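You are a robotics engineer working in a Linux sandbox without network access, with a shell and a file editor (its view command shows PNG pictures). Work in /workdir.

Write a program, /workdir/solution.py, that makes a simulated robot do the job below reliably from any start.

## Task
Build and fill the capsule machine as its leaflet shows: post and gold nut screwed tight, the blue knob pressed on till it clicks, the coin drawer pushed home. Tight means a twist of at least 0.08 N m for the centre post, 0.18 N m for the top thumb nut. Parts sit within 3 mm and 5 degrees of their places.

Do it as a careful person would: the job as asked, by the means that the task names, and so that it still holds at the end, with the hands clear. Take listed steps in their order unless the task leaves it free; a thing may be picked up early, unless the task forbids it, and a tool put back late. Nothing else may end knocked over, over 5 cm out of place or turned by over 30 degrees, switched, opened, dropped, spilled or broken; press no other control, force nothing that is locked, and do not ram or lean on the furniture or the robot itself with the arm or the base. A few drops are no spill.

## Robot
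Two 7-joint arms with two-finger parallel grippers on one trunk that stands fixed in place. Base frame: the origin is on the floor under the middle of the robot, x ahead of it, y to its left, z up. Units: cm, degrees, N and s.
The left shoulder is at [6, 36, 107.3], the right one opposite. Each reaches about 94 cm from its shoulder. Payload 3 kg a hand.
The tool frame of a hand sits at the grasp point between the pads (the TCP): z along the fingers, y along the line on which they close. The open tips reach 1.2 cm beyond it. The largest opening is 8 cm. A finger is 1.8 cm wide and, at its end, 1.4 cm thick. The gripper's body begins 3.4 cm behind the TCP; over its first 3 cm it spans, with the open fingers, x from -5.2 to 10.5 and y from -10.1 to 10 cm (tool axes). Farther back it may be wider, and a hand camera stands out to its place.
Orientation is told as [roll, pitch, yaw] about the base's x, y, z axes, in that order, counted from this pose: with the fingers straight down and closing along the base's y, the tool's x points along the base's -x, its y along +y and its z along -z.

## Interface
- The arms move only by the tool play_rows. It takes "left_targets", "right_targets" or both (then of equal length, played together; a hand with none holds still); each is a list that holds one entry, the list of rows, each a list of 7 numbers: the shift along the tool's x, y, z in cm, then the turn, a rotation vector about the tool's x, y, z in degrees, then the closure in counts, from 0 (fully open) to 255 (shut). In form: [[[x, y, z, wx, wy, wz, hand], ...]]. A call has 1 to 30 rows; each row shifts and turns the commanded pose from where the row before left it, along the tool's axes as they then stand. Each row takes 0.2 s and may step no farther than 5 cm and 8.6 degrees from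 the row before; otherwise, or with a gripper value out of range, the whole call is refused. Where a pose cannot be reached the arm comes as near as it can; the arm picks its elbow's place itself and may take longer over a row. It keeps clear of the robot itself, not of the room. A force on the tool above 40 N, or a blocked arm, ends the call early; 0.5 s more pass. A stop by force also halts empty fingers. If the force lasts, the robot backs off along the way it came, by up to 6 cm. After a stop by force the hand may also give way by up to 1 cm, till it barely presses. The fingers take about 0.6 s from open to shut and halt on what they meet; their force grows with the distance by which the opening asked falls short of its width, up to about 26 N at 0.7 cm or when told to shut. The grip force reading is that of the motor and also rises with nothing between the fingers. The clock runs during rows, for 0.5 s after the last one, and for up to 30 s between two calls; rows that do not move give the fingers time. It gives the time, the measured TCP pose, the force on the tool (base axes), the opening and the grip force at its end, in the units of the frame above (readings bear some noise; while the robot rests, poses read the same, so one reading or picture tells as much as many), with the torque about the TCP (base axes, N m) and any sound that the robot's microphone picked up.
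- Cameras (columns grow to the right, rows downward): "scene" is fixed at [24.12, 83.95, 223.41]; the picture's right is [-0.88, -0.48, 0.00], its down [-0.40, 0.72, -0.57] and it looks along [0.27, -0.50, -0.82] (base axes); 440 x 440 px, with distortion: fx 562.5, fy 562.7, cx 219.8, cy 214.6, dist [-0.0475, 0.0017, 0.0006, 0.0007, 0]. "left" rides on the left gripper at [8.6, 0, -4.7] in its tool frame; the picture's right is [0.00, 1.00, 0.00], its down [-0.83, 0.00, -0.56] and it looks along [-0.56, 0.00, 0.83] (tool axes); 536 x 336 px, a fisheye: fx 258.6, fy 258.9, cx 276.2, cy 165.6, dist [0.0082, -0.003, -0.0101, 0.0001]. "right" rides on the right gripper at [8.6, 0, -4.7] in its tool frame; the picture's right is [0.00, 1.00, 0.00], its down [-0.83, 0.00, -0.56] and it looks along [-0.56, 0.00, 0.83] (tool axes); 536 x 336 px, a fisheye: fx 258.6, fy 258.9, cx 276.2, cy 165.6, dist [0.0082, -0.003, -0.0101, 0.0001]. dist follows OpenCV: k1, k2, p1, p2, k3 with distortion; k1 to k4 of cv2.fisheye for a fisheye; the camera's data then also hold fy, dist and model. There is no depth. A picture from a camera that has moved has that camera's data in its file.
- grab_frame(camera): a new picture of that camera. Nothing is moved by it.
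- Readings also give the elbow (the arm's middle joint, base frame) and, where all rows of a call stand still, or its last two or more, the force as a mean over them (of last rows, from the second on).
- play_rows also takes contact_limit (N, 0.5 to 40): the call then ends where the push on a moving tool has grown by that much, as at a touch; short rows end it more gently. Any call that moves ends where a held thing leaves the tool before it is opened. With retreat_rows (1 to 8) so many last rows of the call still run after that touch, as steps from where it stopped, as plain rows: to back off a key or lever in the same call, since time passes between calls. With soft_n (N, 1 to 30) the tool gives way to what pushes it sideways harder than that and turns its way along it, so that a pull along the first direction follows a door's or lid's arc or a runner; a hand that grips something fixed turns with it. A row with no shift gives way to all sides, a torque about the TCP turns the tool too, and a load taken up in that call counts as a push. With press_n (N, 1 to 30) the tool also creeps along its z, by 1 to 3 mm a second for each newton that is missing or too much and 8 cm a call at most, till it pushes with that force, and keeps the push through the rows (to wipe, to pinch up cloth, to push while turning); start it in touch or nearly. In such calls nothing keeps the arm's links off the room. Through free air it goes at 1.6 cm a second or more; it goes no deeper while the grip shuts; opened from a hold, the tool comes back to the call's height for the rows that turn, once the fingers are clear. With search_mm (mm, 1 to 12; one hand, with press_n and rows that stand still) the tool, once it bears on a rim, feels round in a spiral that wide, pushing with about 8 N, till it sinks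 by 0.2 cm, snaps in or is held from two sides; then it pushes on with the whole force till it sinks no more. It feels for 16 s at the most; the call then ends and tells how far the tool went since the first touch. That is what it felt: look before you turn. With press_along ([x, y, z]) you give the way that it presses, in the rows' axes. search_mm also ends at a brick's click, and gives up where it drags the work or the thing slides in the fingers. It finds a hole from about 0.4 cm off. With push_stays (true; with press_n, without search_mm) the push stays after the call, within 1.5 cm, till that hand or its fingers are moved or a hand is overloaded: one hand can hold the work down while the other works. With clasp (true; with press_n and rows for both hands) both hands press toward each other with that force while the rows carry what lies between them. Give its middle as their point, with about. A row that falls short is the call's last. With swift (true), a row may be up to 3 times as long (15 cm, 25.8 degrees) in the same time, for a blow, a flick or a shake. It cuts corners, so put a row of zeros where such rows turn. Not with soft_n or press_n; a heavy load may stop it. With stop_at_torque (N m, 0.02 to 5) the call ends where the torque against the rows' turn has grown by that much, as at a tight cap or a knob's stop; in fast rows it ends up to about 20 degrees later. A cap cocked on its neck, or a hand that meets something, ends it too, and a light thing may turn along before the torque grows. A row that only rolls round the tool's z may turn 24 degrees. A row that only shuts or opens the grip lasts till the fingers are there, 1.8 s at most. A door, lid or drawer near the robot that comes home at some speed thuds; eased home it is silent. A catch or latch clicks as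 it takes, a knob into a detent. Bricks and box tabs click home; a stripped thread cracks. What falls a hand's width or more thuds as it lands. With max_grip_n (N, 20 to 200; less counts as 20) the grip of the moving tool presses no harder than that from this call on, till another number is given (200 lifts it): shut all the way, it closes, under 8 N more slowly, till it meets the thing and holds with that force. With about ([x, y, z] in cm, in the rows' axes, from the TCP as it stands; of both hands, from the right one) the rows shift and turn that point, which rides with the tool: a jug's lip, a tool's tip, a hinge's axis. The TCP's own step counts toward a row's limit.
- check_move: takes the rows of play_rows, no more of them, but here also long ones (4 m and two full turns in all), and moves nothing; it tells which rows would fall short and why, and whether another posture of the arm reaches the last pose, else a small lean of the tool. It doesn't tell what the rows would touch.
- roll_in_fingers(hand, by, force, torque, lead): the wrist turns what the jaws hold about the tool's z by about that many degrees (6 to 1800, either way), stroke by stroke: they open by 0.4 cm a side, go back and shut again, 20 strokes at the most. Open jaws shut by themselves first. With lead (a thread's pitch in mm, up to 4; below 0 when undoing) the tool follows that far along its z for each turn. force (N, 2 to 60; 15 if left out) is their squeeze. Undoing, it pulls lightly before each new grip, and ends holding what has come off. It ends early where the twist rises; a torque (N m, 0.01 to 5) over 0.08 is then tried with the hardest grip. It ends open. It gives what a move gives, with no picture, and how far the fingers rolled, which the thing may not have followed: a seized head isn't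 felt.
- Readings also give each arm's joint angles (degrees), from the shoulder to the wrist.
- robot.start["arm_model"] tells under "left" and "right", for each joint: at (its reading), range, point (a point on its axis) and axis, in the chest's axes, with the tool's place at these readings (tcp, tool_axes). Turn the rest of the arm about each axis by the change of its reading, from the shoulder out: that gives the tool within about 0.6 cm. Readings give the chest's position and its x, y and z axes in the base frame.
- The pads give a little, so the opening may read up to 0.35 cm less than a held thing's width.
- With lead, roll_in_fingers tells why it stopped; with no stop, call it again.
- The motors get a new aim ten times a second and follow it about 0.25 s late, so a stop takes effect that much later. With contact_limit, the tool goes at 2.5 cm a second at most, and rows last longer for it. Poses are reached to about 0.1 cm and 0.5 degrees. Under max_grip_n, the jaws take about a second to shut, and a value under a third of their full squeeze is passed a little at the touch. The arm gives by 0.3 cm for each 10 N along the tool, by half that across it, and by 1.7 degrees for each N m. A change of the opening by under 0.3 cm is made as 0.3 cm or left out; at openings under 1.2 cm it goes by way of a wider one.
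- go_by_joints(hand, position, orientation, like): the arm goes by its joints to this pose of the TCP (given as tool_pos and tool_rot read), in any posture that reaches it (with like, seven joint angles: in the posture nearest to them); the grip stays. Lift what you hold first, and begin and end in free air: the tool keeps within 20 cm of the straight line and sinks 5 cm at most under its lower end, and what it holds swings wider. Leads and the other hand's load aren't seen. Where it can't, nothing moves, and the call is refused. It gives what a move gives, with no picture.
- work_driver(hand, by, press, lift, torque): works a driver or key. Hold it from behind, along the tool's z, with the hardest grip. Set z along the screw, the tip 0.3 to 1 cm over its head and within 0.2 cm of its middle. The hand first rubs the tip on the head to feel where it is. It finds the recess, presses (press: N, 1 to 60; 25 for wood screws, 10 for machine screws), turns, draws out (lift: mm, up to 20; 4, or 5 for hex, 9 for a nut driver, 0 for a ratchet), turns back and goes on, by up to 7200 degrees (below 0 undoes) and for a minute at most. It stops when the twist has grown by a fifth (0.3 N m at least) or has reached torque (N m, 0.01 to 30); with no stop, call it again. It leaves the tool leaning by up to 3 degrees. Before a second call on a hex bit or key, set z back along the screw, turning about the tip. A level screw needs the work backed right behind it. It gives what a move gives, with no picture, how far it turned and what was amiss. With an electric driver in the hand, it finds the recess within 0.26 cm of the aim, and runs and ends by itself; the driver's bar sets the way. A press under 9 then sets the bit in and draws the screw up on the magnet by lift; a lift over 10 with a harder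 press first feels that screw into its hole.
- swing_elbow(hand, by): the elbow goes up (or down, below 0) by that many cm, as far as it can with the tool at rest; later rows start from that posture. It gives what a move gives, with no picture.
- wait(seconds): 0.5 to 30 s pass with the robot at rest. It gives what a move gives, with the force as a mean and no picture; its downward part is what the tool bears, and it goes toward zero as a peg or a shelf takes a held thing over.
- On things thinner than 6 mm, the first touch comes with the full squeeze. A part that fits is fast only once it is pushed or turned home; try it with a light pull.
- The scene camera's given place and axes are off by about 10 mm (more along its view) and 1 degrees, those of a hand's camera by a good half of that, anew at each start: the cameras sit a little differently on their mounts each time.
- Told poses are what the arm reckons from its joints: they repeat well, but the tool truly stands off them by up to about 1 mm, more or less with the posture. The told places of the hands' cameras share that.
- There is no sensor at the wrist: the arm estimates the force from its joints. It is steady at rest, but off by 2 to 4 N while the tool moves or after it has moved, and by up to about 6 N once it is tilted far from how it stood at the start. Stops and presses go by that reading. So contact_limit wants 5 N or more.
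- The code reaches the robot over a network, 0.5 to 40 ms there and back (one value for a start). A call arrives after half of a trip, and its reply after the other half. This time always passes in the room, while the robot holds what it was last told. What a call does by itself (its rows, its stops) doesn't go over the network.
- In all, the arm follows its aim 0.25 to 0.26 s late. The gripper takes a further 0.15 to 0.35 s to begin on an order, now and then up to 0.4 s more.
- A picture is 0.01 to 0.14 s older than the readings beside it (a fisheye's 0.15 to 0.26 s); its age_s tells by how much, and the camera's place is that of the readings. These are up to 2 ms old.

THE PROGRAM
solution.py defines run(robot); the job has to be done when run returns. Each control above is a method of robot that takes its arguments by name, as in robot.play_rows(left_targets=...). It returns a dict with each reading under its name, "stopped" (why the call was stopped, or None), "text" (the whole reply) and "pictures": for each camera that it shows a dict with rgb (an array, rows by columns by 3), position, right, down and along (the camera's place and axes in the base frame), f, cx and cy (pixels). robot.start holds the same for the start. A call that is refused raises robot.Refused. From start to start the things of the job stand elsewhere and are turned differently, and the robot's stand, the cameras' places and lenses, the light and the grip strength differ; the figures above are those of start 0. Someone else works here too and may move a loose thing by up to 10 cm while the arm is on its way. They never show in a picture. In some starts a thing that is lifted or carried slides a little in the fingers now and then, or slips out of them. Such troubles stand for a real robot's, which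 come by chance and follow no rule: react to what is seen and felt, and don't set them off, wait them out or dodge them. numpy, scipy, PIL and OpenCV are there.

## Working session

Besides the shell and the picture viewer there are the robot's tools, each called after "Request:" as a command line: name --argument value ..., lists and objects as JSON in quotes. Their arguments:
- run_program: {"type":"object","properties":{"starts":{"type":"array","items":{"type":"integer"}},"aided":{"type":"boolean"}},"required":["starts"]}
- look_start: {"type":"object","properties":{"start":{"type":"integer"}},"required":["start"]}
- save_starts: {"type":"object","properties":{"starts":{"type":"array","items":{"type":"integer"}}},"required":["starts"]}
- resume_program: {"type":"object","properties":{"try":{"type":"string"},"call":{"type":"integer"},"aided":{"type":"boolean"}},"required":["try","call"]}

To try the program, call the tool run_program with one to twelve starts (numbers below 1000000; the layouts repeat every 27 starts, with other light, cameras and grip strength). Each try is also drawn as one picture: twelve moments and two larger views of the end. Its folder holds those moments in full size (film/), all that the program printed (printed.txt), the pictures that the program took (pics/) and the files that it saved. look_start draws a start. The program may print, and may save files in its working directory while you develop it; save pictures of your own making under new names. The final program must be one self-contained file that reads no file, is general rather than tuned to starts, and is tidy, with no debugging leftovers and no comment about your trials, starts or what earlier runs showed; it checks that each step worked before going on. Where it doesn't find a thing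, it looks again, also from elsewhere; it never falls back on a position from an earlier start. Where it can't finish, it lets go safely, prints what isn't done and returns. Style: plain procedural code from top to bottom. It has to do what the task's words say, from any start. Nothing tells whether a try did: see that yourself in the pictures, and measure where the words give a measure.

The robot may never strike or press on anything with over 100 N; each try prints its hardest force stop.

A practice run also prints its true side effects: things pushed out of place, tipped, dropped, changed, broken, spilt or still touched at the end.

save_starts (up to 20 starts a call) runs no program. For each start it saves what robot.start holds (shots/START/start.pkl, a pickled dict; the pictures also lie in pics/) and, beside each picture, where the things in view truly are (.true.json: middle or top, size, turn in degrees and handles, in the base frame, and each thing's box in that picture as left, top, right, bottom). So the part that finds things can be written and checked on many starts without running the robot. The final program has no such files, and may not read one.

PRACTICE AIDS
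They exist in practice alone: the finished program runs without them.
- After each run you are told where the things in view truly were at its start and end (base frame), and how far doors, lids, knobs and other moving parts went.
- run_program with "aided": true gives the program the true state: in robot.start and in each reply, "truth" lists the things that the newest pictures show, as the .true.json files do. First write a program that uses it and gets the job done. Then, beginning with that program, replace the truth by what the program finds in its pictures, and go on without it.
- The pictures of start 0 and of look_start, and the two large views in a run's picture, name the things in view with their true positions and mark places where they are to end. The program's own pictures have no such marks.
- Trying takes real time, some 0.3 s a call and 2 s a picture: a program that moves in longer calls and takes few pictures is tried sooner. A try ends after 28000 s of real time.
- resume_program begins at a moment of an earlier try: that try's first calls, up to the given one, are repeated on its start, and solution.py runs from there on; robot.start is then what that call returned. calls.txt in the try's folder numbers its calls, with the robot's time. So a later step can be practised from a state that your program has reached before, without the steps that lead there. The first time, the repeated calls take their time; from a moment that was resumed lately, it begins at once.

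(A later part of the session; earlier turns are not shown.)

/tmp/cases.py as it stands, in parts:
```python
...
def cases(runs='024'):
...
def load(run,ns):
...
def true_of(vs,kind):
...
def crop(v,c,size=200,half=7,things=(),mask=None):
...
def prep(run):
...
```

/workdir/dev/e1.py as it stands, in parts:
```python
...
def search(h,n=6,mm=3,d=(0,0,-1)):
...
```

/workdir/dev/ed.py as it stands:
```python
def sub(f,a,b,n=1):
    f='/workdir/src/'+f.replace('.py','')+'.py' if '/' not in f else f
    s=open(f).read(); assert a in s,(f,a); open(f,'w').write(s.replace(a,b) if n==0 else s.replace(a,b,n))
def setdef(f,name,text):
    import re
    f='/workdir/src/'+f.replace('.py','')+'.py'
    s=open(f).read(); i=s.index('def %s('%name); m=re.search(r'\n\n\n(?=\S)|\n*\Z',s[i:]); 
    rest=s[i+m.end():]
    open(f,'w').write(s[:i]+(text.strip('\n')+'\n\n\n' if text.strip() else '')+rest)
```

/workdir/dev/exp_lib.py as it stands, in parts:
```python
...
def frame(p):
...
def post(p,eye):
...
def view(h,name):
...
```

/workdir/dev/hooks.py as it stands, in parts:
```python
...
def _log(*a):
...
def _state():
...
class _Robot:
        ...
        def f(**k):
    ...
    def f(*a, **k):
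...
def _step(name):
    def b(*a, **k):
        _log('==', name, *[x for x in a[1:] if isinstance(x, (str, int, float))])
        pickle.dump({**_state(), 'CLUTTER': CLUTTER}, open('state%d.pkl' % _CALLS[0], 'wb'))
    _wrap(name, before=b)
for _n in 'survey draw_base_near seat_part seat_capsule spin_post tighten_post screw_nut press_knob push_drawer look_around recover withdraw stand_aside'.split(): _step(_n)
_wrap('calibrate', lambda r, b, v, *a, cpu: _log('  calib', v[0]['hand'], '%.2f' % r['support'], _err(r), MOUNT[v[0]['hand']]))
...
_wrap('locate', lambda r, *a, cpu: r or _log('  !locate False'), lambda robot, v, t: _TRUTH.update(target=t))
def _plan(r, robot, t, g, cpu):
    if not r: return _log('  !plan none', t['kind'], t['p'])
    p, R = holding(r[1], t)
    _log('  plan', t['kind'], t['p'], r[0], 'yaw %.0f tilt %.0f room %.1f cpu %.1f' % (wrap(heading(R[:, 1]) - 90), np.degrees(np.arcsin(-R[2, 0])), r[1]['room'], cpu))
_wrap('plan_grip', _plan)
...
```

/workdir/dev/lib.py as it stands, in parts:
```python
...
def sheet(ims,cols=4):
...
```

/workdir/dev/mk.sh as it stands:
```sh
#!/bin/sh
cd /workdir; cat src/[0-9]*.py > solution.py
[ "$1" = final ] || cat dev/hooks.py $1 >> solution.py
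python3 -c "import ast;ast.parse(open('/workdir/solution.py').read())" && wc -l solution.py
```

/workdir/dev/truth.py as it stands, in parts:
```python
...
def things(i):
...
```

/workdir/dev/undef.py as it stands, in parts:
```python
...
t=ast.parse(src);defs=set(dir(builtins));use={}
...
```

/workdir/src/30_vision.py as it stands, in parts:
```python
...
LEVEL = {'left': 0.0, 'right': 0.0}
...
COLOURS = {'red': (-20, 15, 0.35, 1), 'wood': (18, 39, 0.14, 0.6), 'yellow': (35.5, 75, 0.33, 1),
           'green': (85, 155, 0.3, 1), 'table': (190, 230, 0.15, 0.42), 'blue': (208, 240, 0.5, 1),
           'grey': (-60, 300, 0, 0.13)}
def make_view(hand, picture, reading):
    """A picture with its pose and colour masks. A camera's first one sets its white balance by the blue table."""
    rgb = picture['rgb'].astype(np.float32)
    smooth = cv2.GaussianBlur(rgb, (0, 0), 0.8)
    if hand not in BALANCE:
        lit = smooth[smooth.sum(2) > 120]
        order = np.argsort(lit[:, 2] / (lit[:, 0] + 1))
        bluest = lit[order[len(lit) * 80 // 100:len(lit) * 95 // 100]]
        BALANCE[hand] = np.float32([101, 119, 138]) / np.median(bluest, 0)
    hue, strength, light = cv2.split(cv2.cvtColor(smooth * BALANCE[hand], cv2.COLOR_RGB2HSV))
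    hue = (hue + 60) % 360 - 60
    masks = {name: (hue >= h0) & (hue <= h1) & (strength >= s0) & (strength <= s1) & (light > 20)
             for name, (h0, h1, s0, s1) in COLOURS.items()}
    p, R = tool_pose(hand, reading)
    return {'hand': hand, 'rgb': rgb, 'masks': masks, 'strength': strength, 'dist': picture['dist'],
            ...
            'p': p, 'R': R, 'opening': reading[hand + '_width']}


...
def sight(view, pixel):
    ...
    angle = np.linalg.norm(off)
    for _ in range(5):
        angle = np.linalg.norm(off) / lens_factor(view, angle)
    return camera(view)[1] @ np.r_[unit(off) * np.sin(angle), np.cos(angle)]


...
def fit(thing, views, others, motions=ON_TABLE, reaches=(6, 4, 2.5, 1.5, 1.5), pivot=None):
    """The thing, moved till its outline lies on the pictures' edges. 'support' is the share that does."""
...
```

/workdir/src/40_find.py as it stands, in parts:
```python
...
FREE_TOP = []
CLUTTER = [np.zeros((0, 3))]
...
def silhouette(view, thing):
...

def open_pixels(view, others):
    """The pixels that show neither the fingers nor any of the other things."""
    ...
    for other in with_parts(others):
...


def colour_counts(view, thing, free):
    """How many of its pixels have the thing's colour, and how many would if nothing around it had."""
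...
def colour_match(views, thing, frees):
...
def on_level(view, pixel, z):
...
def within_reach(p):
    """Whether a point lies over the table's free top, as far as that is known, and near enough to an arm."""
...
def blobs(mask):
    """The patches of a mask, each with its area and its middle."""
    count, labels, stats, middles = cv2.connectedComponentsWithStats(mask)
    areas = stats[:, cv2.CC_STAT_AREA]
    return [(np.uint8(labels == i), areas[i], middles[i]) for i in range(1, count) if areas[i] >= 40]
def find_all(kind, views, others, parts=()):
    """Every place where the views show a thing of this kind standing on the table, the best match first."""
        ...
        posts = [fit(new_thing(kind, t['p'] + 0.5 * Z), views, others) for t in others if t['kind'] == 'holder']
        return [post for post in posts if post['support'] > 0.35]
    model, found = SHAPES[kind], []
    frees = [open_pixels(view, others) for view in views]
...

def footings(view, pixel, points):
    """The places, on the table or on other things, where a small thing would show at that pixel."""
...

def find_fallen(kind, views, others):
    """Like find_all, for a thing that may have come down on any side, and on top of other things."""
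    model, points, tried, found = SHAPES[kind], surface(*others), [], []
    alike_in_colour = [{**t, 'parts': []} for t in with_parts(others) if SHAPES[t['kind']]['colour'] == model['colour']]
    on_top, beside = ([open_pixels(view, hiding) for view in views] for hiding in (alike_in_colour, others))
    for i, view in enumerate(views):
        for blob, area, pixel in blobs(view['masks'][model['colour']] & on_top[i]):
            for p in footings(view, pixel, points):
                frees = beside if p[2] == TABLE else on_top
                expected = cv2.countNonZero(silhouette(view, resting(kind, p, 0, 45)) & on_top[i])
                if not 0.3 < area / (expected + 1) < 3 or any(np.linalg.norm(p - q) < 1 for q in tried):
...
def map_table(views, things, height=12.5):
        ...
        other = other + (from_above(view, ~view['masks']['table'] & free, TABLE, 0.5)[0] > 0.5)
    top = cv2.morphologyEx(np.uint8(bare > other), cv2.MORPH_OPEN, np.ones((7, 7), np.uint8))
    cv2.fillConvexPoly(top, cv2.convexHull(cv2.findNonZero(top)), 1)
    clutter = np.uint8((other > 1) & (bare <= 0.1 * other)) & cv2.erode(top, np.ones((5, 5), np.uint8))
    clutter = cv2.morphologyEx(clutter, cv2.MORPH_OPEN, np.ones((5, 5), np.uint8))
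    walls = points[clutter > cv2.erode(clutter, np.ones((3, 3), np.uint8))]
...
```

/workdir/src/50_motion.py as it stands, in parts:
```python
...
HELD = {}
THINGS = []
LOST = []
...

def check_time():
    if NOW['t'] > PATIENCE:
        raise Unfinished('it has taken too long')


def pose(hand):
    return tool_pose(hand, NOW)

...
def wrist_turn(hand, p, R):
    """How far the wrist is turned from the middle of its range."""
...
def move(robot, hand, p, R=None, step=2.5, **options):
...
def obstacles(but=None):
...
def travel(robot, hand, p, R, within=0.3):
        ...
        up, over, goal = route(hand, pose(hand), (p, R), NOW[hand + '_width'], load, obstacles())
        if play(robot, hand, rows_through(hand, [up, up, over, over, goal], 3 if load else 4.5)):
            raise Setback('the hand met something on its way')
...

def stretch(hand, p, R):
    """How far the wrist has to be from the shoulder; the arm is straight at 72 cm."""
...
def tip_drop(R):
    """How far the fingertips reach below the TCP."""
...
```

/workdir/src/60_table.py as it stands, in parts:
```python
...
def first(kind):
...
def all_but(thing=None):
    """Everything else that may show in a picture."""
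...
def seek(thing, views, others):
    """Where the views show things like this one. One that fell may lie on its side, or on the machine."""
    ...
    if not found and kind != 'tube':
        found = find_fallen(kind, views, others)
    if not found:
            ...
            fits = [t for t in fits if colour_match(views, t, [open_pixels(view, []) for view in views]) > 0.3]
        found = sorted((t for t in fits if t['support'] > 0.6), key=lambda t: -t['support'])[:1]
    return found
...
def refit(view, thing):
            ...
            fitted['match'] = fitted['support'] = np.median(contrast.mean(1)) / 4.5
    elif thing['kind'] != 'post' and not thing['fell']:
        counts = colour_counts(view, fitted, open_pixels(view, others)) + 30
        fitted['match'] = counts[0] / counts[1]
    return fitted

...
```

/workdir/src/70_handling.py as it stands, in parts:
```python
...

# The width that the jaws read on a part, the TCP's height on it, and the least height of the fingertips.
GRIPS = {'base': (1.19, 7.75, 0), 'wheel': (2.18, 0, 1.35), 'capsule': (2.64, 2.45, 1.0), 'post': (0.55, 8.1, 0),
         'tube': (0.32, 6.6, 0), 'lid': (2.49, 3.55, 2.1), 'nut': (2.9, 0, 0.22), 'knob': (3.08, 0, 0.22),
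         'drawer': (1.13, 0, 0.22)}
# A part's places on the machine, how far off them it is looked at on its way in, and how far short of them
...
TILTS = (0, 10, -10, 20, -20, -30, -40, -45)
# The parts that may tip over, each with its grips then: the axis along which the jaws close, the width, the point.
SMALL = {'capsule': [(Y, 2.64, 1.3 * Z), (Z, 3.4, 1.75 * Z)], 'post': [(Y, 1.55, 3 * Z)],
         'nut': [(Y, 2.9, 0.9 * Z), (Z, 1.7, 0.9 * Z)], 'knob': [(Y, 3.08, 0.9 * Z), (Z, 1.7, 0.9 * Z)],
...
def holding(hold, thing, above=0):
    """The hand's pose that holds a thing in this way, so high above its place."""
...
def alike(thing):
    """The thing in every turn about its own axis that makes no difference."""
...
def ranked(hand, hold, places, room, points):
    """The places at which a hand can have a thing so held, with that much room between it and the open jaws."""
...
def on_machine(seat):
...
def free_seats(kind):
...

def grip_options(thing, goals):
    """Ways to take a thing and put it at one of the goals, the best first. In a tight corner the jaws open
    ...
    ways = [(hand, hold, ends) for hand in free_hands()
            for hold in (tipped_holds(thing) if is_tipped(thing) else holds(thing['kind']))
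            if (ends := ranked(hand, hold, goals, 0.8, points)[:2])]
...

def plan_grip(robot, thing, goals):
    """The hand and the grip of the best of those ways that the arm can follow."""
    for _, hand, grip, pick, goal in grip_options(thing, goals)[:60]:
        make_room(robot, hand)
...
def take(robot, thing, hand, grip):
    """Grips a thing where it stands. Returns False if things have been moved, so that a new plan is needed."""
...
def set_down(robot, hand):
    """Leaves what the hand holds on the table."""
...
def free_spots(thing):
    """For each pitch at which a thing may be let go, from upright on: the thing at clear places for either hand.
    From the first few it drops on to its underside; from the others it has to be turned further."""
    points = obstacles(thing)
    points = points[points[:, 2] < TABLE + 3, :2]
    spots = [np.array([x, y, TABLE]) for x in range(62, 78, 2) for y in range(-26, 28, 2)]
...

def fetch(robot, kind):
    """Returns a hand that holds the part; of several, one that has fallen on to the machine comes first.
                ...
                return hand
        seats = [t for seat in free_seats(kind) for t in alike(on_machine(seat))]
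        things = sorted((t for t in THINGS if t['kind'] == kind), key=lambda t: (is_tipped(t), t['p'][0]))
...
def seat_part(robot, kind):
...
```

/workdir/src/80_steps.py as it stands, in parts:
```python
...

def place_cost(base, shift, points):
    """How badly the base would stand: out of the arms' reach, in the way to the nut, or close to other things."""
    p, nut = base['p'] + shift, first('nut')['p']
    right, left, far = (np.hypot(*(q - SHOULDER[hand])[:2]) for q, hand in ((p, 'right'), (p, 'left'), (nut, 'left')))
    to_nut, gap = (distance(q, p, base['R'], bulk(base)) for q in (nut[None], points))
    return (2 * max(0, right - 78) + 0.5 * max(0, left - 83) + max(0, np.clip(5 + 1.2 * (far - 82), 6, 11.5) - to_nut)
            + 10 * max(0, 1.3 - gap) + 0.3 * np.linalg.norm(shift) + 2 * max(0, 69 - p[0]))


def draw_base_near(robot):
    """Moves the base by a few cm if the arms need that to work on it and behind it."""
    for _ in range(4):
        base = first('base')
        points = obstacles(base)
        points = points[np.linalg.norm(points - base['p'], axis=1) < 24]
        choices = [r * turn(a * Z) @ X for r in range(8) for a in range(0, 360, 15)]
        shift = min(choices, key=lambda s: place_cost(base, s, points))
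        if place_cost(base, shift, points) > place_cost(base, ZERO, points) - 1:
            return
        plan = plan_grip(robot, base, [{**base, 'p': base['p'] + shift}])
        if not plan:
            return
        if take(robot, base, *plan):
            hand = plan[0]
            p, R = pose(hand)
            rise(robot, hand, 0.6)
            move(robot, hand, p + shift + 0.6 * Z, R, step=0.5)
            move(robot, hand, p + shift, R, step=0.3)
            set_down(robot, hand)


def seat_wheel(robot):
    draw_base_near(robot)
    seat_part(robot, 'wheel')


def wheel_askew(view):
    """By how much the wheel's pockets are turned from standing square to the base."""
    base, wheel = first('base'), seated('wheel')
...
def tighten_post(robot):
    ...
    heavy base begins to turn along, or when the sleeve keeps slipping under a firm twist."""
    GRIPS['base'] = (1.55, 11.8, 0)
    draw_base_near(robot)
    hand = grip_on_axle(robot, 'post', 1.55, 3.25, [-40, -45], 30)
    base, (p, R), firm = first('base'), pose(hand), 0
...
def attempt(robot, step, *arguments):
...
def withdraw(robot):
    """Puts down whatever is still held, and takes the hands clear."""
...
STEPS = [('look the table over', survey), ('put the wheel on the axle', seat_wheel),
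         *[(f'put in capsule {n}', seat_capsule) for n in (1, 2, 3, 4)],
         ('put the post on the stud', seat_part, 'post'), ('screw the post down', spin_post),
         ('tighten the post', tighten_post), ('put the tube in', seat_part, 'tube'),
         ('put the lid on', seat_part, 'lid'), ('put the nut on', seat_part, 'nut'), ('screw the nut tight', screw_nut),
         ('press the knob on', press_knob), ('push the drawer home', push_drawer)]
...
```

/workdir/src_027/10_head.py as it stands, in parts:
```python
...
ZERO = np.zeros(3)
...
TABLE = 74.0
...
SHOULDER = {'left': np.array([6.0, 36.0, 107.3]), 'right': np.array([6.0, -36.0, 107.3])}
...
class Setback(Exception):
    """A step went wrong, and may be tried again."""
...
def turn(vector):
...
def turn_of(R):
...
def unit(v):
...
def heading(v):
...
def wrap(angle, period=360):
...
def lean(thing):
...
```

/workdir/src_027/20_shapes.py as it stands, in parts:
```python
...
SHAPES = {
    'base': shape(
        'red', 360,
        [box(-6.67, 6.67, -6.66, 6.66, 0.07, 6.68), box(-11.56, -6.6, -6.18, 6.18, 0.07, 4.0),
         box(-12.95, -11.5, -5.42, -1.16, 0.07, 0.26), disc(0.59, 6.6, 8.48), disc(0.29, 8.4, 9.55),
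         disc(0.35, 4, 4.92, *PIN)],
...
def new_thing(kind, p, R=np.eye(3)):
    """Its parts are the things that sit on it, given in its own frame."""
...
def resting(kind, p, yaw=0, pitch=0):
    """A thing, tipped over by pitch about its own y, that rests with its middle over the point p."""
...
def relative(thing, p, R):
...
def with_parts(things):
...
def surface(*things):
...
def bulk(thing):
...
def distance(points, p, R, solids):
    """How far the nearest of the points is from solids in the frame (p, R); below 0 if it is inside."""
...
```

```bash
cd /workdir && cat /tmp/cases.py
```

```text
exec(open('/workdir/dev/ba.py').read())
import re
def cases(runs='024'):
    out=[]
    for d in sorted(glob.glob(f'/workdir/runs/{runs}_*')):
        L=open(d+'/log.txt').read().split('\n'); run=d.split('/')[-1]
        for i,l in enumerate(L):
            m=re.search(r'DROP (\w+)',l)
            if not m: continue
            ns=[]
            for k in L[i+1:]:
                q=re.search(r'look (\d+)',k)
                if q: ns.append(int(q.group(1)))
                if 'seek' in k or '====' in k: break
            if len(ns)>=3: out.append((run,m.group(1),ns[-3:]))
    return out
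def load(run,ns):
    st=sorted(glob.glob(f'/workdir/runs/{run}/state*.pkl'),key=lambda f:int(re.findall(r'\d+',f)[-1]))[-1]
    CLUTTER[:]=pickle.load(open(st,'rb'))['CLUTTER']
    return [LD(run,n) for n in ns]
def true_of(vs,kind):
    c={(tuple(t['centre']),t['yaw'],t['tilt']) for v in vs for t in v['truth'] if KIND.get(t['name'])==kind}
    known=[t['p']+t['R']@MID[kind] for t in THINGS if t['kind']==kind]
    return [x for x in c if all(np.linalg.norm(np.array(x[0])-k)>1 for k in known)]
def crop(v,c,size=200,half=7,things=(),mask=None):
    u=project(v,np.array(c,float)); s=size/(2*half*258/np.linalg.norm(camera(v)[0]-c))
    A=np.array([[-s,0,size/2+s*u[0]],[0,-s,size/2+s*u[1]]])
    src=v['rgb'] if mask is None else np.dstack([mask*255.]*3).astype(np.float32)
    im=cv2.warpAffine(src,A,(size,size),flags=cv2.INTER_CUBIC).clip(0,255).astype(np.uint8)[...,::-1].copy()
    for t in things:
        for q in project(v,outline(v,t,THINGS)[0])@A[:,:2].T+A[:,2]: cv2.circle(im,tuple(np.round(q*16).astype(int)),12,(0,255,0) if t['kind']!='drawer' else (255,0,255),-1,cv2.LINE_AA,4)
    return im
def prep(run):
    FREE_TOP.clear(); CLUTTER[:]=[np.zeros((0,3))]
    vs=[LD(run,n) for n in range(1,16)]; LD(run,16)
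    for v in vs: v['p']=v['p']+LEVEL[v['hand']]*Z
    map_table(vs,THINGS)
```

```bash
cd /workdir && cat > /tmp/a.py <<'EOF'
exec(open('/tmp/cases.py').read())
run='027_start21'
ims=[]
for n in (48,50,51,52,53,54,60,61):
    v=LD(run,n); ims.append(crop(v,(85,37,77),300,9))
sheet(ims)
EOF
python3 /tmp/a.py
```

```text
(no output)
```

View /workdir/pics/m.png

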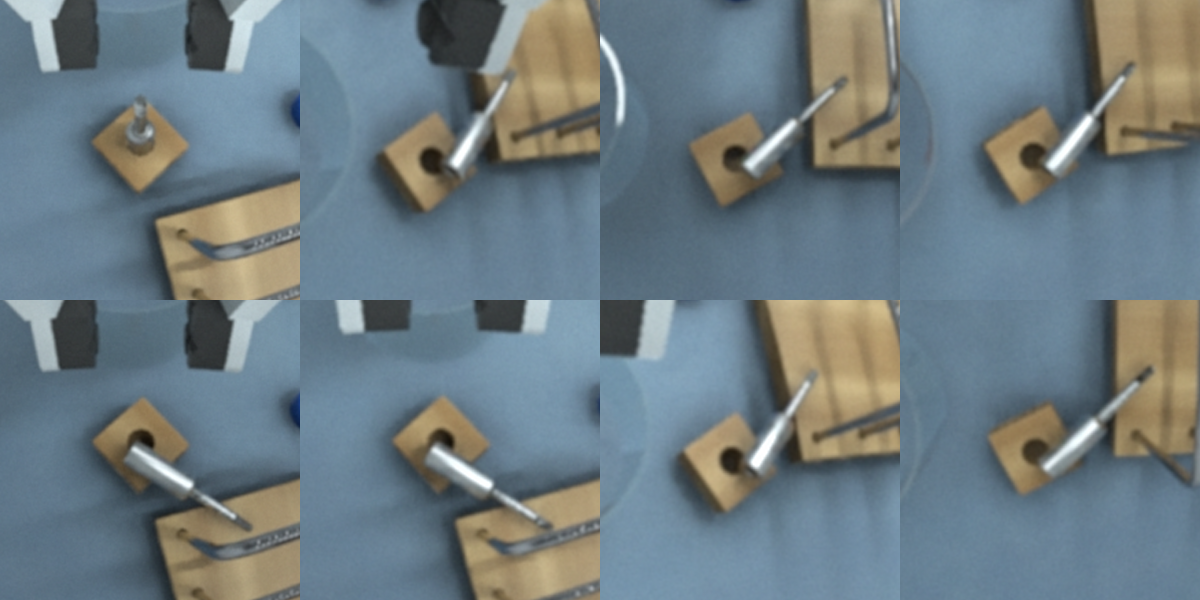

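```bash
cd /workdir && cat > /tmp/a.py <<'EOF'
exec(open('/tmp/cases.py').read())
for d in sorted(glob.glob('/workdir/runs/02[67]_*')):
    run=d.split('/')[-1]; L=open(d+'/log.txt').read().split('\n'); out=[]
    for i,l in enumerate(L):
        m=re.search(r'look (\d+)',l)
        if m: n=int(m.group(1))
        if 'refit post' in l and len(out)<3:
            v=LD(run,n); P=[t for t in THINGS if t['kind']=='post']
            if not P or lean(P[0])>5: continue
            o=all_but(P[0]); f=fit(P[0],[v],o,reaches=(8,6,4,2.5,1.5,1.5))
            o2=[t for t in o if t['kind']!='holder']
            c=colour_counts(v,f,open_pixels(v,o2))
            out.append('%.2f/%.2f'%(f['support'],c[0]/(c[1]+1)))
    vs=[LD(run,n) for n in range(1,16)]; LD(run,16)
    for v in vs: v['p']=v['p']+LEVEL[v['hand']]*Z
    P=first('post'); o=all_but(P); o2=[t for t in o if t['kind']!='holder']
    vs=vs[4:7]+vs[11:]
    print(run,'survey %.2f/%.2f'%(fit(P,vs,o)['support'],colour_match(vs,P,[open_pixels(v,o2) for v in vs])),*out)
run='027_start21'
vs=[LD(run,n) for n in (50,51,52)]; P=new_thing('post',first('holder')['p']+.5*Z);o=THINGS; P=fit(P,vs,o);o2=[t for t in o if t['kind']!='holder']
print(P['support'],colour_match(vs,P,[open_pixels(v,o2) for v in vs]))
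EOF
python3 /tmp/a.py
```

```text
026_start10 survey 0.71/0.39 0.78/0.62
026_start11 survey 0.77/0.36 0.80/0.51
026_start12 survey 0.78/0.39 0.71/0.54
026_start13 survey 0.62/0.35 0.83/0.50
026_start29 survey 0.70/0.38 0.78/0.40
026_start33 survey 0.76/0.41 0.64/0.52
026_start4 survey 0.76/0.44
026_start40 survey 0.75/0.37
026_start7 survey 0.72/0.37 0.69/0.54
026_start9 survey 0.87/0.39 0.93/0.50
027_start14 survey 0.85/0.38 0.73/0.61
027_start15 survey 0.75/0.35 0.85/0.52
027_start16 survey 0.79/0.43 0.95/0.47
027_start17 survey 0.63/0.37 0.76/0.63
027_start18 survey 0.79/0.38
027_start19 survey 0.82/0.40 0.92/0.44
027_start20 survey 0.74/0.41 0.69/0.44
027_start21 survey 0.71/0.36 0.68/0.53 0.46/0.24 0.19/0.11
027_start22 survey 0.74/0.35 0.61/0.54
027_start23 survey 0.67/0.38 0.76/0.49
0.4689265536723164 0.22727272727272727
```

```bash
cd /workdir && cat > /tmp/e3.py <<'EOF'
exec(open('/workdir/dev/ed.py').read())
# post: colour check
sub('40_find', """        return [post for post in posts if post['support'] > 0.35]
""", """        frees = [open_pixels(view, [t for t in others if t['kind'] != 'holder']) for view in views]
        return [post for post in posts if post['support'] + colour_match(views, post, frees) > 0.84]
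""")
sub('60_table', """    elif thing['kind'] != 'post' and not thing['fell']:
        counts = colour_counts(view, fitted, open_pixels(view, others)) + 30
        fitted['match'] = counts[0] / counts[1]
""", """    elif not thing['fell']:
        hiding = [t for t in others if (t['kind'], thing['kind']) != ('holder', 'post')]
        counts = colour_counts(view, fitted, open_pixels(view, hiding)) + 30
        fitted['match'] = counts[0] / counts[1] + 0.15 * (thing['kind'] == 'post')
""")
# footings
setdef('40_find', 'footings', '''
def footings(view, pixel, points, span):
    """The places where a thing would show at that pixel: on the table, or on other things within its span."""
    places = []
    for z in TABLE + np.arange(0, 15, 0.4):
        p = on_level(view, pixel, z + 1)
        off = np.linalg.norm(points[:, :2] - p[:2], axis=1)
        for top in {points[off < radius, 2].max(initial=TABLE) for radius in (0.7, span)}:
            if abs(top - z) < 0.21 and within_reach(p):
                places.append(np.r_[p[:2], top])
    return places
''')
sub('40_find', "for p in footings(view, pixel, points):", "for p in footings(view, pixel, points, 3 if kind == 'post' else 0.7):")
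sub('70_handling', "'post': [(Y, 1.55, 3 * Z)],", "'post': [(Y, 1.55, 3 * Z), (Y, 1.55, 1.2 * Z)],")
# base grips
sub('70_handling', """GRIPS = {'base': (1.19, 7.75, 0), 'wheel': (2.18, 0, 1.35), 'capsule': (2.64, 2.45, 1.0), 'post': (0.55, 8.1, 0),
         'tube': (0.32, 6.6, 0), 'lid': (2.49, 3.55, 2.1), 'nut': (2.9, 0, 0.22), 'knob': (3.08, 0, 0.22),
         'drawer': (1.13, 0, 0.22)}""", """GRIPS = {'wheel': (2.18, 0, 1.35), 'capsule': (2.64, 2.45, 1.0), 'post': (0.55, 8.1, 0), 'tube': (0.32, 6.6, 0),
         'lid': (2.49, 3.55, 2.1), 'nut': (2.9, 0, 0.22), 'knob': (3.08, 0, 0.22), 'drawer': (1.13, 0, 0.22),
         'axle': (1.19, 7.75, 0), 'sleeve': (1.55, 11.8, 0), 'chute': (0.85, 3.6, 0)}""")
sub('70_handling', "# The width that the jaws read on a part, the TCP's height on it, and the least height of the fingertips.\n",
 "# The width that the jaws read on a part, the TCP's height on it, and the least height of the fingertips.\n# The last three are grips on the base.\n")
setdef('70_handling', 'holds', '''
def holds(kind, by):
    """Every way to hold a part by one of the grips, each as the part in the tool's frame."""
    width, height, floor = GRIPS[by]
    for yaw in (0, 180) if by in ('drawer', 'chute') else range(0, max(SHAPES[kind]['period'], 1), 15):
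        for R in (hand_axes(yaw, tilt) for tilt in TILTS):
            walls = [side * 5.65 * R[:, 1] - 0.28 * R[:, 2] * (X + Y) for side in (1, -1)]
            for off in {'tube': walls, 'drawer': [-3 * X], 'chute': [5.73 * Y - 9 * X]}.get(by, [ZERO]):
                p = off + max(height, floor + tip_drop(R)) * Z
                yield {**relative(new_thing(kind, ZERO), p, R), 'width': width}
''')
sub('70_handling', "def grip_options(thing, goals):", "def grip_options(thing, goals, by):")
sub('70_handling', "else holds(thing['kind']))", "else holds(thing['kind'], by))")
sub('70_handling', "def plan_grip(robot, thing, goals):", "def plan_grip(robot, thing, goals, by=None):")
sub('70_handling', "in grip_options(thing, goals)[:60]:", "in grip_options(thing, goals, by or thing['kind'])[:60]:")
setdef('80_steps', 'place_cost', '')
setdef('80_steps', 'draw_base_near', '')
sub('70_handling', "def fetch(robot, kind):", '''def place_cost(base, shift, points):
    """How badly the base would stand: out of the arms' reach, close to other things, or in the way to the nut."""
    p = base['p'] + shift
    cost = (2 * max(0, span('right', p) - 78) + 0.5 * max(0, span('left', p) - 83) + 2 * max(0, 69 - p[0])
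            + 10 * max(0, 1.3 - distance(points, p, base['R'], bulk(base))) + 0.3 * np.linalg.norm(shift))
    for nut in (t['p'] for t in THINGS if t['kind'] == 'nut'):
        room = np.clip(5 + 1.2 * (span('left', nut) - 82), 6, 11.5)
        cost += max(0, room - distance(nut[None], p, base['R'], bulk(base)))
    return cost


def draw_base_near(robot, *handles):
    """Carries the base a few cm by a handle in its middle, if the arms need that to work on it and behind it.
    Out of reach and with no such handle to be had, it is dragged by the wall of its chute."""
    for _ in range(5):
        base = first('base')
        grips = [*handles, 'chute'] if min(span(hand, base['p']) for hand in SHOULDER) > 79.7 else handles
        if not grips:
            return
        points = obstacles(base)
        points = points[np.linalg.norm(points - base['p'], axis=1) < 24]
        choices = [r * turn(a * Z) @ X for r in range(8) for a in range(0, 360, 15)]
        shift = min(choices, key=lambda s: place_cost(base, s, points))
        if place_cost(base, shift, points) > place_cost(base, ZERO, points) - 1:
            return
        goals = [{**base, 'p': base['p'] + shift}]
        by, plan = next(((by, plan) for by in grips if (plan := plan_grip(robot, base, goals, by))), (None, None))
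        if not plan:
            return
        if take(robot, base, *plan):
            hand, lift = plan[0], ZERO if by == 'chute' else 0.6 * Z
            p, R = pose(hand)
            for there, step in (p + lift, 2.5), (p + shift + lift, 0.5), (p + shift, 0.3):
                move(robot, hand, there, R, step=step)
            set_down(robot, hand)


def fetch(robot, kind):''')
sub('70_handling', """        check_time()
        for hand in HELD:
            if HELD[hand]['kind'] == kind:
                return hand
        seats = [t for seat in free_seats(kind) for t in alike(on_machine(seat))]
""", """        check_time()
        draw_base_near(robot)
        for hand in HELD:
            if HELD[hand]['kind'] == kind:
                return hand
        seats, points = [t for seat in free_seats(kind) for t in alike(on_machine(seat))], obstacles()
""")
sub('70_handling', """            continue
        plan = next((plan for spots""", """            continue
        if not any(ranked(hand, hold, seats, 0.8, points) for hand in SHOULDER for hold in holds(kind, kind)):
            raise Setback("no hand can get at the part's seat")
        plan = next((plan for spots""")
sub('70_handling', "seats, points = [t for seat in free_seats(kind) for t in alike(on_machine(seat))], obstacles()", "seats = [t for seat in free_seats(kind) for t in alike(on_machine(seat))]")
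sub('70_handling', "        if not any(ranked(hand, hold, seats", "        points = obstacles(thing)\n        if not any(ranked(hand, hold, seats")
sub('50_motion', "def stretch(hand, p, R):", '''def span(hand, p):
    return np.hypot(*(p - SHOULDER[hand])[:2])


def stretch(hand, p, R):''')
sub('40_find', "def footings(view, pixel, points, span):", "def footings(view, pixel, points, around):")
sub('40_find', "on the table, or on other things within its span.", "on the table, or on other things close around.")
sub('40_find', "for radius in (0.7, span)", "for radius in (0.7, around)")
sub('80_steps', "    draw_base_near(robot)\n    seat_part(robot, 'wheel')", "    draw_base_near(robot, 'axle')\n    seat_part(robot, 'wheel')")
sub('80_steps', "    GRIPS['base'] = (1.55, 11.8, 0)\n    draw_base_near(robot)\n", "    draw_base_near(robot, 'sleeve')\n")
sub('80_steps', "    for _ in range(5):\n        base, part, options =", "    for _ in range(5):\n        draw_base_near(robot)\n        base, part, options =")
sub('/workdir/dev/hooks.py', "{**_state(), 'CLUTTER': CLUTTER}", "{**_state(), 'CLUTTER': CLUTTER, 'FREE_TOP': FREE_TOP}")
sub('/workdir/dev/hooks.py', "survey draw_base_near seat_part", "survey seat_part")
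sub('/workdir/dev/hooks.py', "def _plan(r, robot, t, g, cpu):", "def _plan(r, robot, t, g, *by, cpu):")
sub('/workdir/dev/hooks.py', "_log('  plan', t['kind'],", "_log('  plan', t['kind'], *by,")
EOF
python3 /tmp/e3.py; python3 dev/undef.py; awk 'length>120 {print FILENAME":"FNR": "$0}' src/*.py
cat > /tmp/a.py <<'EOF'
exec(open('/tmp/cases.py').read())
class Rb: pass
run='027_start21'; prep(run); C=list(CLUTTER)
vs=[LD(run,n) for n in (50,51,52)]
t0=time.time(); f=seek({**new_thing('post',ZERO),'fell':True},vs,all_but()); print(time.time()-t0,[(t['p'],t['p']+t['R']@MID['post'],lean(t),t['match'],t['support']) for t in f])
P=f[0];P['fell']=True;THINGS.append(P)
seats=[t for seat in free_seats('post') for t in alike(on_machine(seat))]
for goals in [seats]+free_spots(P):
    o=grip_options(P,goals,'post'); print(len(o))
    for c,h,g,pick,goal in o[:4]:
        p,R=holding(g,pick);print('%.2f'%c,h,p,'yaw %.0f tilt %.0f'%(wrap(heading(R[:,1])-90),np.degrees(np.arcsin(-R[2,0]))),g['room'])
pts=CLUTTER[-1];pts=pts[(pts[:,2]<75)&(pts[:,1]>30)&(pts[:,1]<44)&(pts[:,0]>80)];print(pts[::3,:2].tolist())
EOF
python3 /tmp/a.py
```

```text
undefined []
unused []
dup set()
long []Traceback (most recent call last):
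  File "/tmp/a.py", line 5, in <module>
    t0=time.time(); f=seek({**new_thing('post',ZERO),'fell':True},vs,all_but()); print(time.time()-t0,[(t['p'],t['p']+t['R']@MID['post'],lean(t),t['match'],t['support']) for t in f])
                                                                                                                                                 ~^^^^^^^^^
KeyError: 'match'
```

```bash
cd /workdir && cat > /tmp/a.py <<'EOF'
exec(open('/tmp/cases.py').read())
run='027_start21'; prep(run); C=list(CLUTTER)
vs=[LD(run,n) for n in (50,51,52)]
o=all_but()
f=seek({**new_thing('post',ZERO),'fell':True},vs,o); print([(t['p'],lean(t),t['support'],t['seen']) for t in f])
print(find_all('post',vs,o)); 
pts=surface(*o)
ims=[]
for v in vs:
    on=open_pixels(v,[{**t,'parts':[]} for t in with_parts(o) if SHAPES[t['kind']]['colour']=='grey'])
    ims+= [crop(v,(85,37,77),300,9),crop(v,(85,37,77),300,9,mask=v['masks']['grey']&on)]
    for b,a,px in blobs(v['masks']['grey']&on):
        p=on_level(v,px,77)
        if np.linalg.norm(p-(84,39,77))<5: print(a,p,footings(v,px,pts,3),cv2.countNonZero(silhouette(v,resting('post',p*(X+Y)+76*Z,0,45))))
sheet(ims,6)
pts=CLUTTER[-1];pts=pts[(pts[:,2]<75)&(pts[:,1]>30)&(pts[:,1]<44)&(pts[:,0]>80)];print(pts[::3,:2].tolist())
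EOF
python3 /tmp/a.py
```

```text
[(array([77.14, -4.5 , 82.83]), np.float64(0.6727309563523757), np.float64(0.6538461538461539), 26)]
[]
[[80.5, 41.5], [82.0, 41.5], [83.0, 42.0], [83.5, 42.0], [85.0, 41.0], [85.5, 42.0], [86.0, 43.0]]
```

View /workdir/pics/m.png

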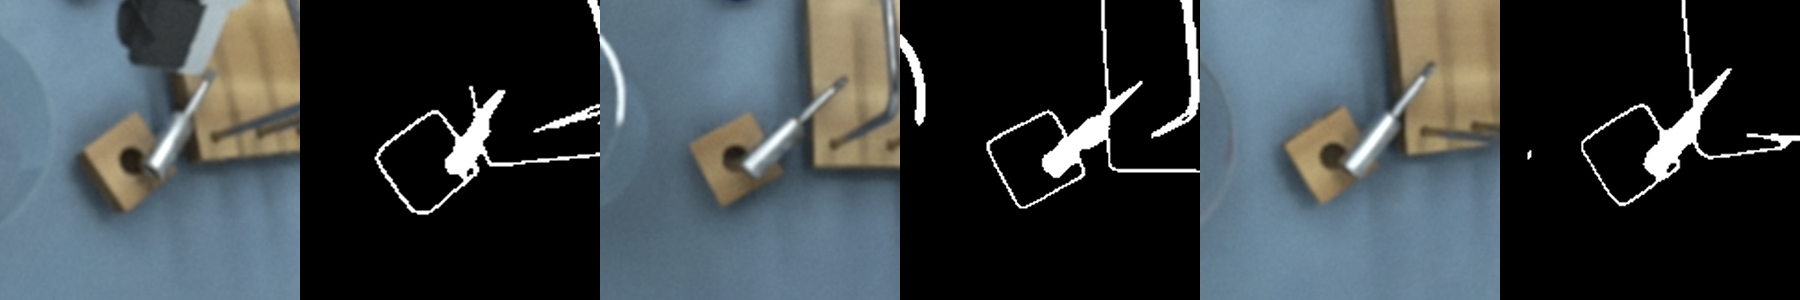

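```bash
cd /workdir && cat > /tmp/e4.py <<'EOF'
exec(open('/workdir/dev/ed.py').read())
sub('30_vision', """             for name, (h0, h1, s0, s1) in COLOURS.items()}
""", """             for name, (h0, h1, s0, s1) in COLOURS.items()}
""")
sub('40_find', '''    """The patches of a mask, each with its area and its middle."""
    count, labels, stats, middles = cv2.connectedComponentsWithStats(mask)
''', '''    """The patches of a mask, each with its area and its middle."""
    count, labels, stats, middles = cv2.connectedComponentsWithStats(mask)
''')
sub('40_find', """        for blob, area, pixel in blobs(view['masks'][model['colour']] & on_top[i]):
""", """        coloured = view['masks'][model['colour']] & on_top[i]
        for blob, area, pixel in blobs(opened(coloured, 3) if kind == 'post' else coloured):
""")
sub('40_find', "def open_pixels(view, others):", '''def opened(mask, pixels):
    """A mask without whatever is thinner than that."""
    return cv2.morphologyEx(np.uint8(mask), cv2.MORPH_OPEN, np.ones((pixels, pixels), np.uint8))


def open_pixels(view, others):''')
sub('40_find', "top = cv2.morphologyEx(np.uint8(bare > other), cv2.MORPH_OPEN, np.ones((7, 7), np.uint8))", "top = opened(bare > other, 7)")
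sub('40_find', "clutter = cv2.morphologyEx(clutter, cv2.MORPH_OPEN, np.ones((5, 5), np.uint8))", "clutter = opened(clutter, 5)")
sub('60_table', "found = sorted((t for t in fits if t['support'] > 0.6), key", "found = sorted((t for t in fits if t['support'] > 0.6 and t['seen'] > 60), key")
EOF
python3 /tmp/e4.py; cat > /tmp/a.py <<'EOF'
exec(open('/tmp/cases.py').read())
run='027_start21'; prep(run); C=list(CLUTTER)
vs=[LD(run,n) for n in (50,51,52)]
t0=time.time(); f=seek({**new_thing('post',ZERO),'fell':True},vs,all_but()); print(time.time()-t0,[(t['p'],t['p']+t['R']@MID['post'],lean(t),t['match'],t['support']) for t in f])
P=f[0];P['fell']=True;THINGS.append(P)
seats=[t for seat in free_seats('post') for t in alike(on_machine(seat))]
for goals in [seats]+free_spots(P):
    o=grip_options(P,goals,'post'); print(len(o))
    for c,h,g,pick,goal in o[:4]:
        p,R=holding(g,pick);print('%.2f'%c,h,p,'yaw %.0f tilt %.0f'%(wrap(heading(R[:,1])-90),np.degrees(np.arcsin(-R[2,0]))),g['room'])
for r in ('024','026'):
  for run,kind,ns in cases(r):
    if kind!='post': continue
    try: prep(run)
    except Exception as e: continue
    vs=[LD(run,n) for n in ns]; T=true_of(vs,kind)
    f=seek({**new_thing('post',ZERO),'fell':True},vs,all_but())
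    print(run,T,[(t['p']+t['R']@MID['post'],round(lean(t)),round(t.get('match',0),2),round(t['support'],2)) for t in f])
EOF
python3 /tmp/a.py | sed 's/np.float64//g; s/array//g' | cut -c1-200
```

```text
3.448119878768921 [(([86.25, 36.79, 76.8 ]), ([83.21, 40.02, 76.44]), (94.69845374285698), (0.6812671098944075), (0.6063348416289592))]
0
0
024_start1 [((68.9, 14.6, 75.5), 18.0, 81)] [(([ 94.54, -20.68,  74.8 ]), 90, (0.6), (0.81))]
024_start2 [((73.2, 2.9, 74.8), 117.0, 90)] [(([73.04,  3.01, 74.8 ]), 90, (0.49), (0.46))]
024_start5 [((63.0, 20.1, 78.4), -104.0, 0)] [(([64.68, 67.24, 74.8 ]), 90, (0.7), (0.79))]
024_start8 [((63.6, 11.9, 75.8), 4.0, 95)] [(([63.93, 67.39, 74.8 ]), 90, (0.67), (0.74))]
```

```bash
cd /workdir && cat > /tmp/a.py <<'EOF'
exec(open('/tmp/cases.py').read())
ims=[]
for run,kind,ns in cases('024'):
    if kind!='post': continue
    prep(run)
    vs=[LD(run,n) for n in ns]; T=true_of(vs,kind)
    print(run,ns,[t['p'] for t in LOST])
    for v in vs: ims+= [crop(v,T[0][0],200,8),crop(v,T[0][0],200,8,mask=opened(v['masks']['grey'],3))]
sheet(ims,6)
EOF
python3 /tmp/a.py | sed 's/np.float64//g; s/array//g' | cut -c1-200
```

```text
024_start1 [60, 61, 62] [([66.42, 26.18, 90.36])]
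024_start2 [155, 156, 157] [([74.78, 16.8 , 86.4 ])]
024_start5 [188, 189, 190] [([63.06, 20.07, 78.46])]
024_start8 [150, 151, 152] [([66.09, 20.44, 87.14])]
```

View /workdir/pics/m.png

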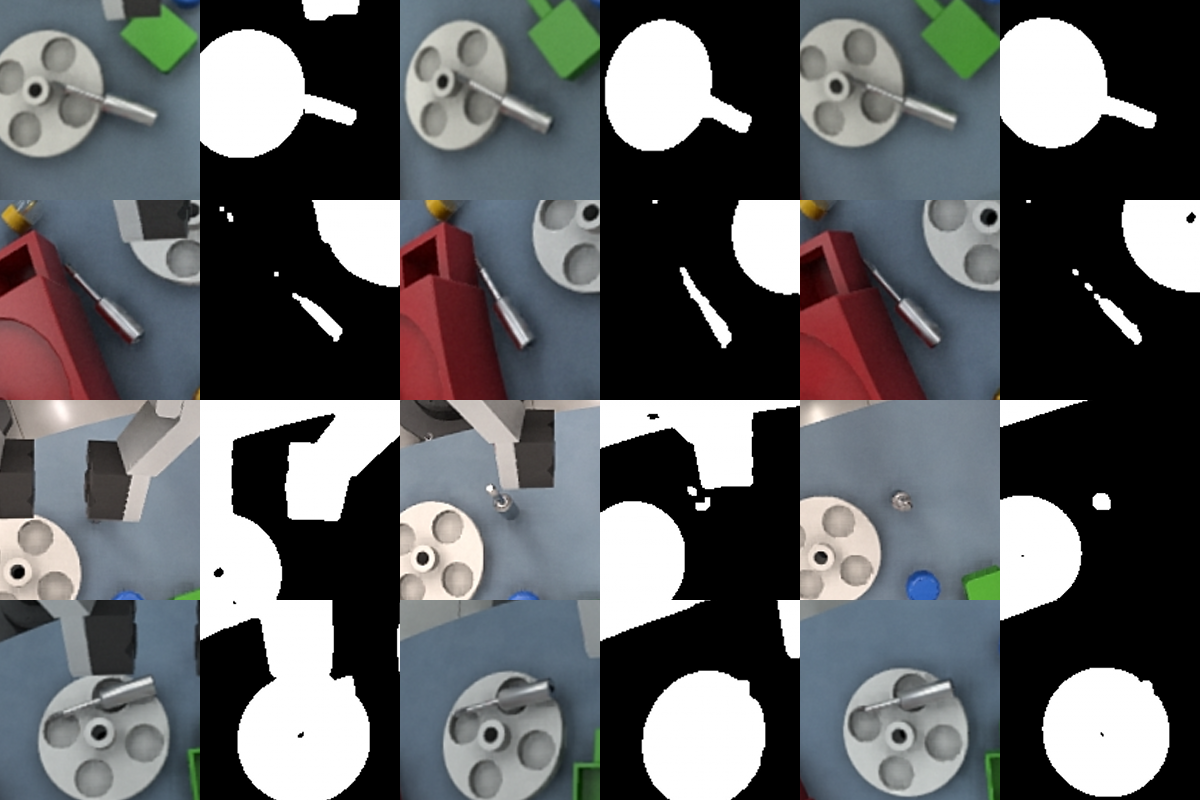

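```bash
cd /workdir && cat > /tmp/e5.py <<'EOF'
exec(open('/workdir/dev/ed.py').read())
sub('40_find', '''def find_fallen(kind, views, others):
    """Like find_all, for a thing that may have come down on any side, and on top of other things."""
    model, points, tried, found = SHAPES[kind], surface(*others), [], []
''', '''def find_fallen(kind, views, others, dropped_at):
    """Like find_all, for a thing that may have come down on any side, and on top of other things.
    The post can only roll in a circle, so grey things far from where it was dropped are not taken for it."""
    model, points, tried, found = SHAPES[kind], surface(*others), [], []
''')
sub('40_find', """                frees = beside if p[2] == TABLE else on_top
""", """                if kind == 'post' and np.hypot(*(p - dropped_at)[:2]) > 22:
                    continue
                frees = beside if p[2] == TABLE else on_top
""")
sub('60_table', "found = find_fallen(kind, views, others)", "found = find_fallen(kind, views, others, thing['p'])")
EOF
python3 /tmp/e5.py; sed -n 23,45p runs/027_start18/log.txt | cut -c1-150; sed -n 62,70p runs/027_start18/calls.txt | cut -c1-120; ls runs/027_start18/state* | head; ls dev
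```

```text
  71.9 #47 == draw_base_near
  91.5 #49   plan base [79.78 -6.35 74.  ] right yaw 4 tilt 10 room 2.0 cpu 2.7
  98.2 #53    look 16 right [79.69 -6.23 88.68]
  98.2 #53      refit base sup 0.05 seen 210 match 0.45 moved [0.19 0.03 0.  ] 
  98.2 #53   stock cpu 0.7 LOST [] [('lid', [82.6, -23.6]), ('wheel', [65.5, 10.6]), ('drawer', [64.5, 25.2]), ('knob', [78.6, 36.7]), ('holder', [91.
  98.2 #53   !locate False
  98.2 #54    check right hand would fall short: row 3, 4, 5, 6 (row 3: the arm is stretched; short by 2.0 cm and 38.0 degrees; another posture of the
  98.2 #55    check right hand would fall short: row 2, 3, 4, 5 (row 2: the arm is stretched; short by 0.7 cm and 9.0 degrees; another posture of the 
  98.2 #56    check right hand would fall short: row 3, 4, 5, 6 (row 3: the arm is stretched; short by 1.7 cm and 33.0 degrees; another posture of the
  98.2 #57    check right hand would fall short: row 3, 4, 5 (row 3: the arm is stretched; short by 2.0 cm and 42.0 degrees; another posture of the ar
  98.2 #58    check right hand would fall short: row 2, 3, 4, 5 (row 2: the arm is stretched; short by 0.4 cm and 5.0 degrees; another posture of the 
  98.2 #59    check right hand would fall short: row 2, 3, 4, 5, 6 (row 2: the arm is stretched; short by 0.3 cm and 4.0 degrees; another posture of t
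  98.2 #60    check right hand would fall short: row 3, 4, 5 (row 3: the arm is stretched; short by 1.8 cm and 33.0 degrees; another posture of the ar
  98.2 #61    check right hand would fall short: row 2, 3, 4, 5, 6, 7 (row 2: the arm is stretched; short by 0.6 cm and 9.0 degrees; another posture o
  98.2 #62    check right hand would fall short: row 2, 3, 4, 5 (row 2: the arm is stretched; short by 0.8 cm and 12.0 degrees; another posture of the
  98.2 #63    check right hand would fall short: row 2, 3, 4, 5 (row 2: the arm is stretched; short by 0.3 cm and 4.0 degrees; another posture of the 
  98.2 #64    check right hand would fall short: row 2, 3, 4, 5, 6, 7 (row 2: the arm is stretched; short by 0.8 cm and 11.0 degrees; another posture 
  98.2 #65    check right hand would fall short: row 3, 4, 5 (row 3: the arm is stretched; short by 2.0 cm and 44.0 degrees; another posture of the ar
  98.2 #66    check right hand would fall short: row 3, 4, 5 (row 3: the arm is stretched; short by 1.7 cm and 37.0 degrees; another posture of the ar
  98.2 #67    check right hand would fall short: row 2, 3, 4, 5 (row 2: the arm is stretched; short by 0.3 cm and 4.0 degrees; another posture of the 
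  98.2 #67   !plan none base [88.73 -7.14 74.  ]
  98.2 #67 == seat_part wheel
  98.2 #68   plan wheel [65.46 10.65 74.  ] right yaw -158 tilt -40 room 2.0 cpu 0.5
62 101.5 s check_move
63 101.5 s check_move
64 101.6 s check_move
65 101.6 s check_move
66 101.6 s check_move
67 101.7 s check_move
68 102.2 s check_move
69 103.3 s play_rows
70 110.0 s play_rows
runs/027_start18/state0.pkl
runs/027_start18/state1005.pkl
runs/027_start18/state1024.pkl
runs/027_start18/state1043.pkl
runs/027_start18/state1045.pkl
runs/027_start18/state1059.pkl
runs/027_start18/state1070.pkl
runs/027_start18/state1089.pkl
runs/027_start18/state1108.pkl
runs/027_start18/state1127.pkl
ba.py
base.py
base1.pkl
base2.pkl
cal.pkl
drop1.py
drop2.py
e1.py
ed.py
emb.py
exp_lib.py
g1.py
g2.py
g3.py
geo.py
hooks.py
hv.py
l.sh
lg.sh
lib.py
mk.sh
mont.py
mounts.pkl
prim.py
r1.py
s.sh
t1.py
t2.py
t3.py
t4.py
t5.py
t6.py
t7.py
truth.py
undef.py
```

```bash
cd /workdir && cat > /tmp/e6.py <<'EOF'
exec(open('/workdir/dev/ed.py').read())
setdef('50_motion','span','')
setdef('50_motion','stretch','')
setdef('50_motion','between','''
def span(hand, p):
    return np.hypot(*(p - SHOULDER[hand])[:2])


def stretch(hand, p, R):
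    """How far the wrist has to be from the shoulder; the arm is straight at 72 cm."""
    arm = p - 20.7 * R[:, 2] - SHOULDER[hand]
    along = arm @ R[:, 2]
    return np.hypot(along, np.sqrt(arm @ arm - along ** 2) - 8.8)


def between(hand, start, goal, step, angle=8):
    """Poses on the way from one pose to another: straight where the arm reaches, and turning as the wrist can."""
    (p0, R0), (p1, R1) = start, goal
    swing = heading(p1 - SHOULDER[hand]) - heading(p0 - SHOULDER[hand])
    yaw = swing + wrist_turn(hand, p1, R1) - wrist_turn(hand, p0, R0)
    rest = turn_of(R0.T @ turn(-yaw * Z) @ R1)
    n = int(max(np.linalg.norm(p1 - p0) / step, np.hypot(yaw, np.linalg.norm(rest)) / angle)) + 1
    poses = [(p0 + s * (p1 - p0), turn(s * yaw * Z) @ R0 @ turn(s * rest)) for s in np.arange(1, n + 1) / n]
    most = max(71, stretch(hand, *start), stretch(hand, *goal))
    return [(p - max(0, stretch(hand, p, R) - most) * unit((p - SHOULDER[hand]) * (X + Y)), R) for p, R in poses]
''')
sub('50_motion', "3 if load else 4.5", "3 if load else 4")
EOF
python3 /tmp/e6.py; python3 dev/undef.py
cat > dev/fixstate.py <<'EOF'
# fixstate.py run call -> /workdir/dev/st_RUN_CALL.pkl with FREE_TOP
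exec(open('/tmp/cases.py').read())
run,c=sys.argv[1:3]
st=pickle.load(open(f'/workdir/runs/{run}/state{c}.pkl','rb'))
if 'FREE_TOP' not in st: prep(run); st['FREE_TOP']=list(FREE_TOP)
pickle.dump(st,open(f'/workdir/dev/st_{run}_{c}.pkl','wb'))
import base64,zlib
a,b=int(sys.argv[3]),int(sys.argv[4])
open('/workdir/dev/res.py','w').write(f'''
import base64,zlib
open('st.pkl','wb').write(zlib.decompress(base64.b64decode({base64.b64encode(zlib.compress(pickle.dumps(st)))!r})))
RESUME='st.pkl'
_CALLS[0]={c}
def resumed(robot):
    for _, step, *arguments in STEPS[{a}:{b}]:
        attempt(robot, step, *arguments)
    withdraw(robot)
''')
EOF
cp /tmp/cases.py dev/cases.py; python3 dev/fixstate.py 027_start18 138 4 9 && dev/mk.sh dev/res.py; grep -n "^138 \|^137 " runs/027_start18/calls.txt
```

```text
undefined []
unused []
dup set()
long []
1833 solution.py
137:137 202.5 s wait
138:138 202.6 s grab_frame
```

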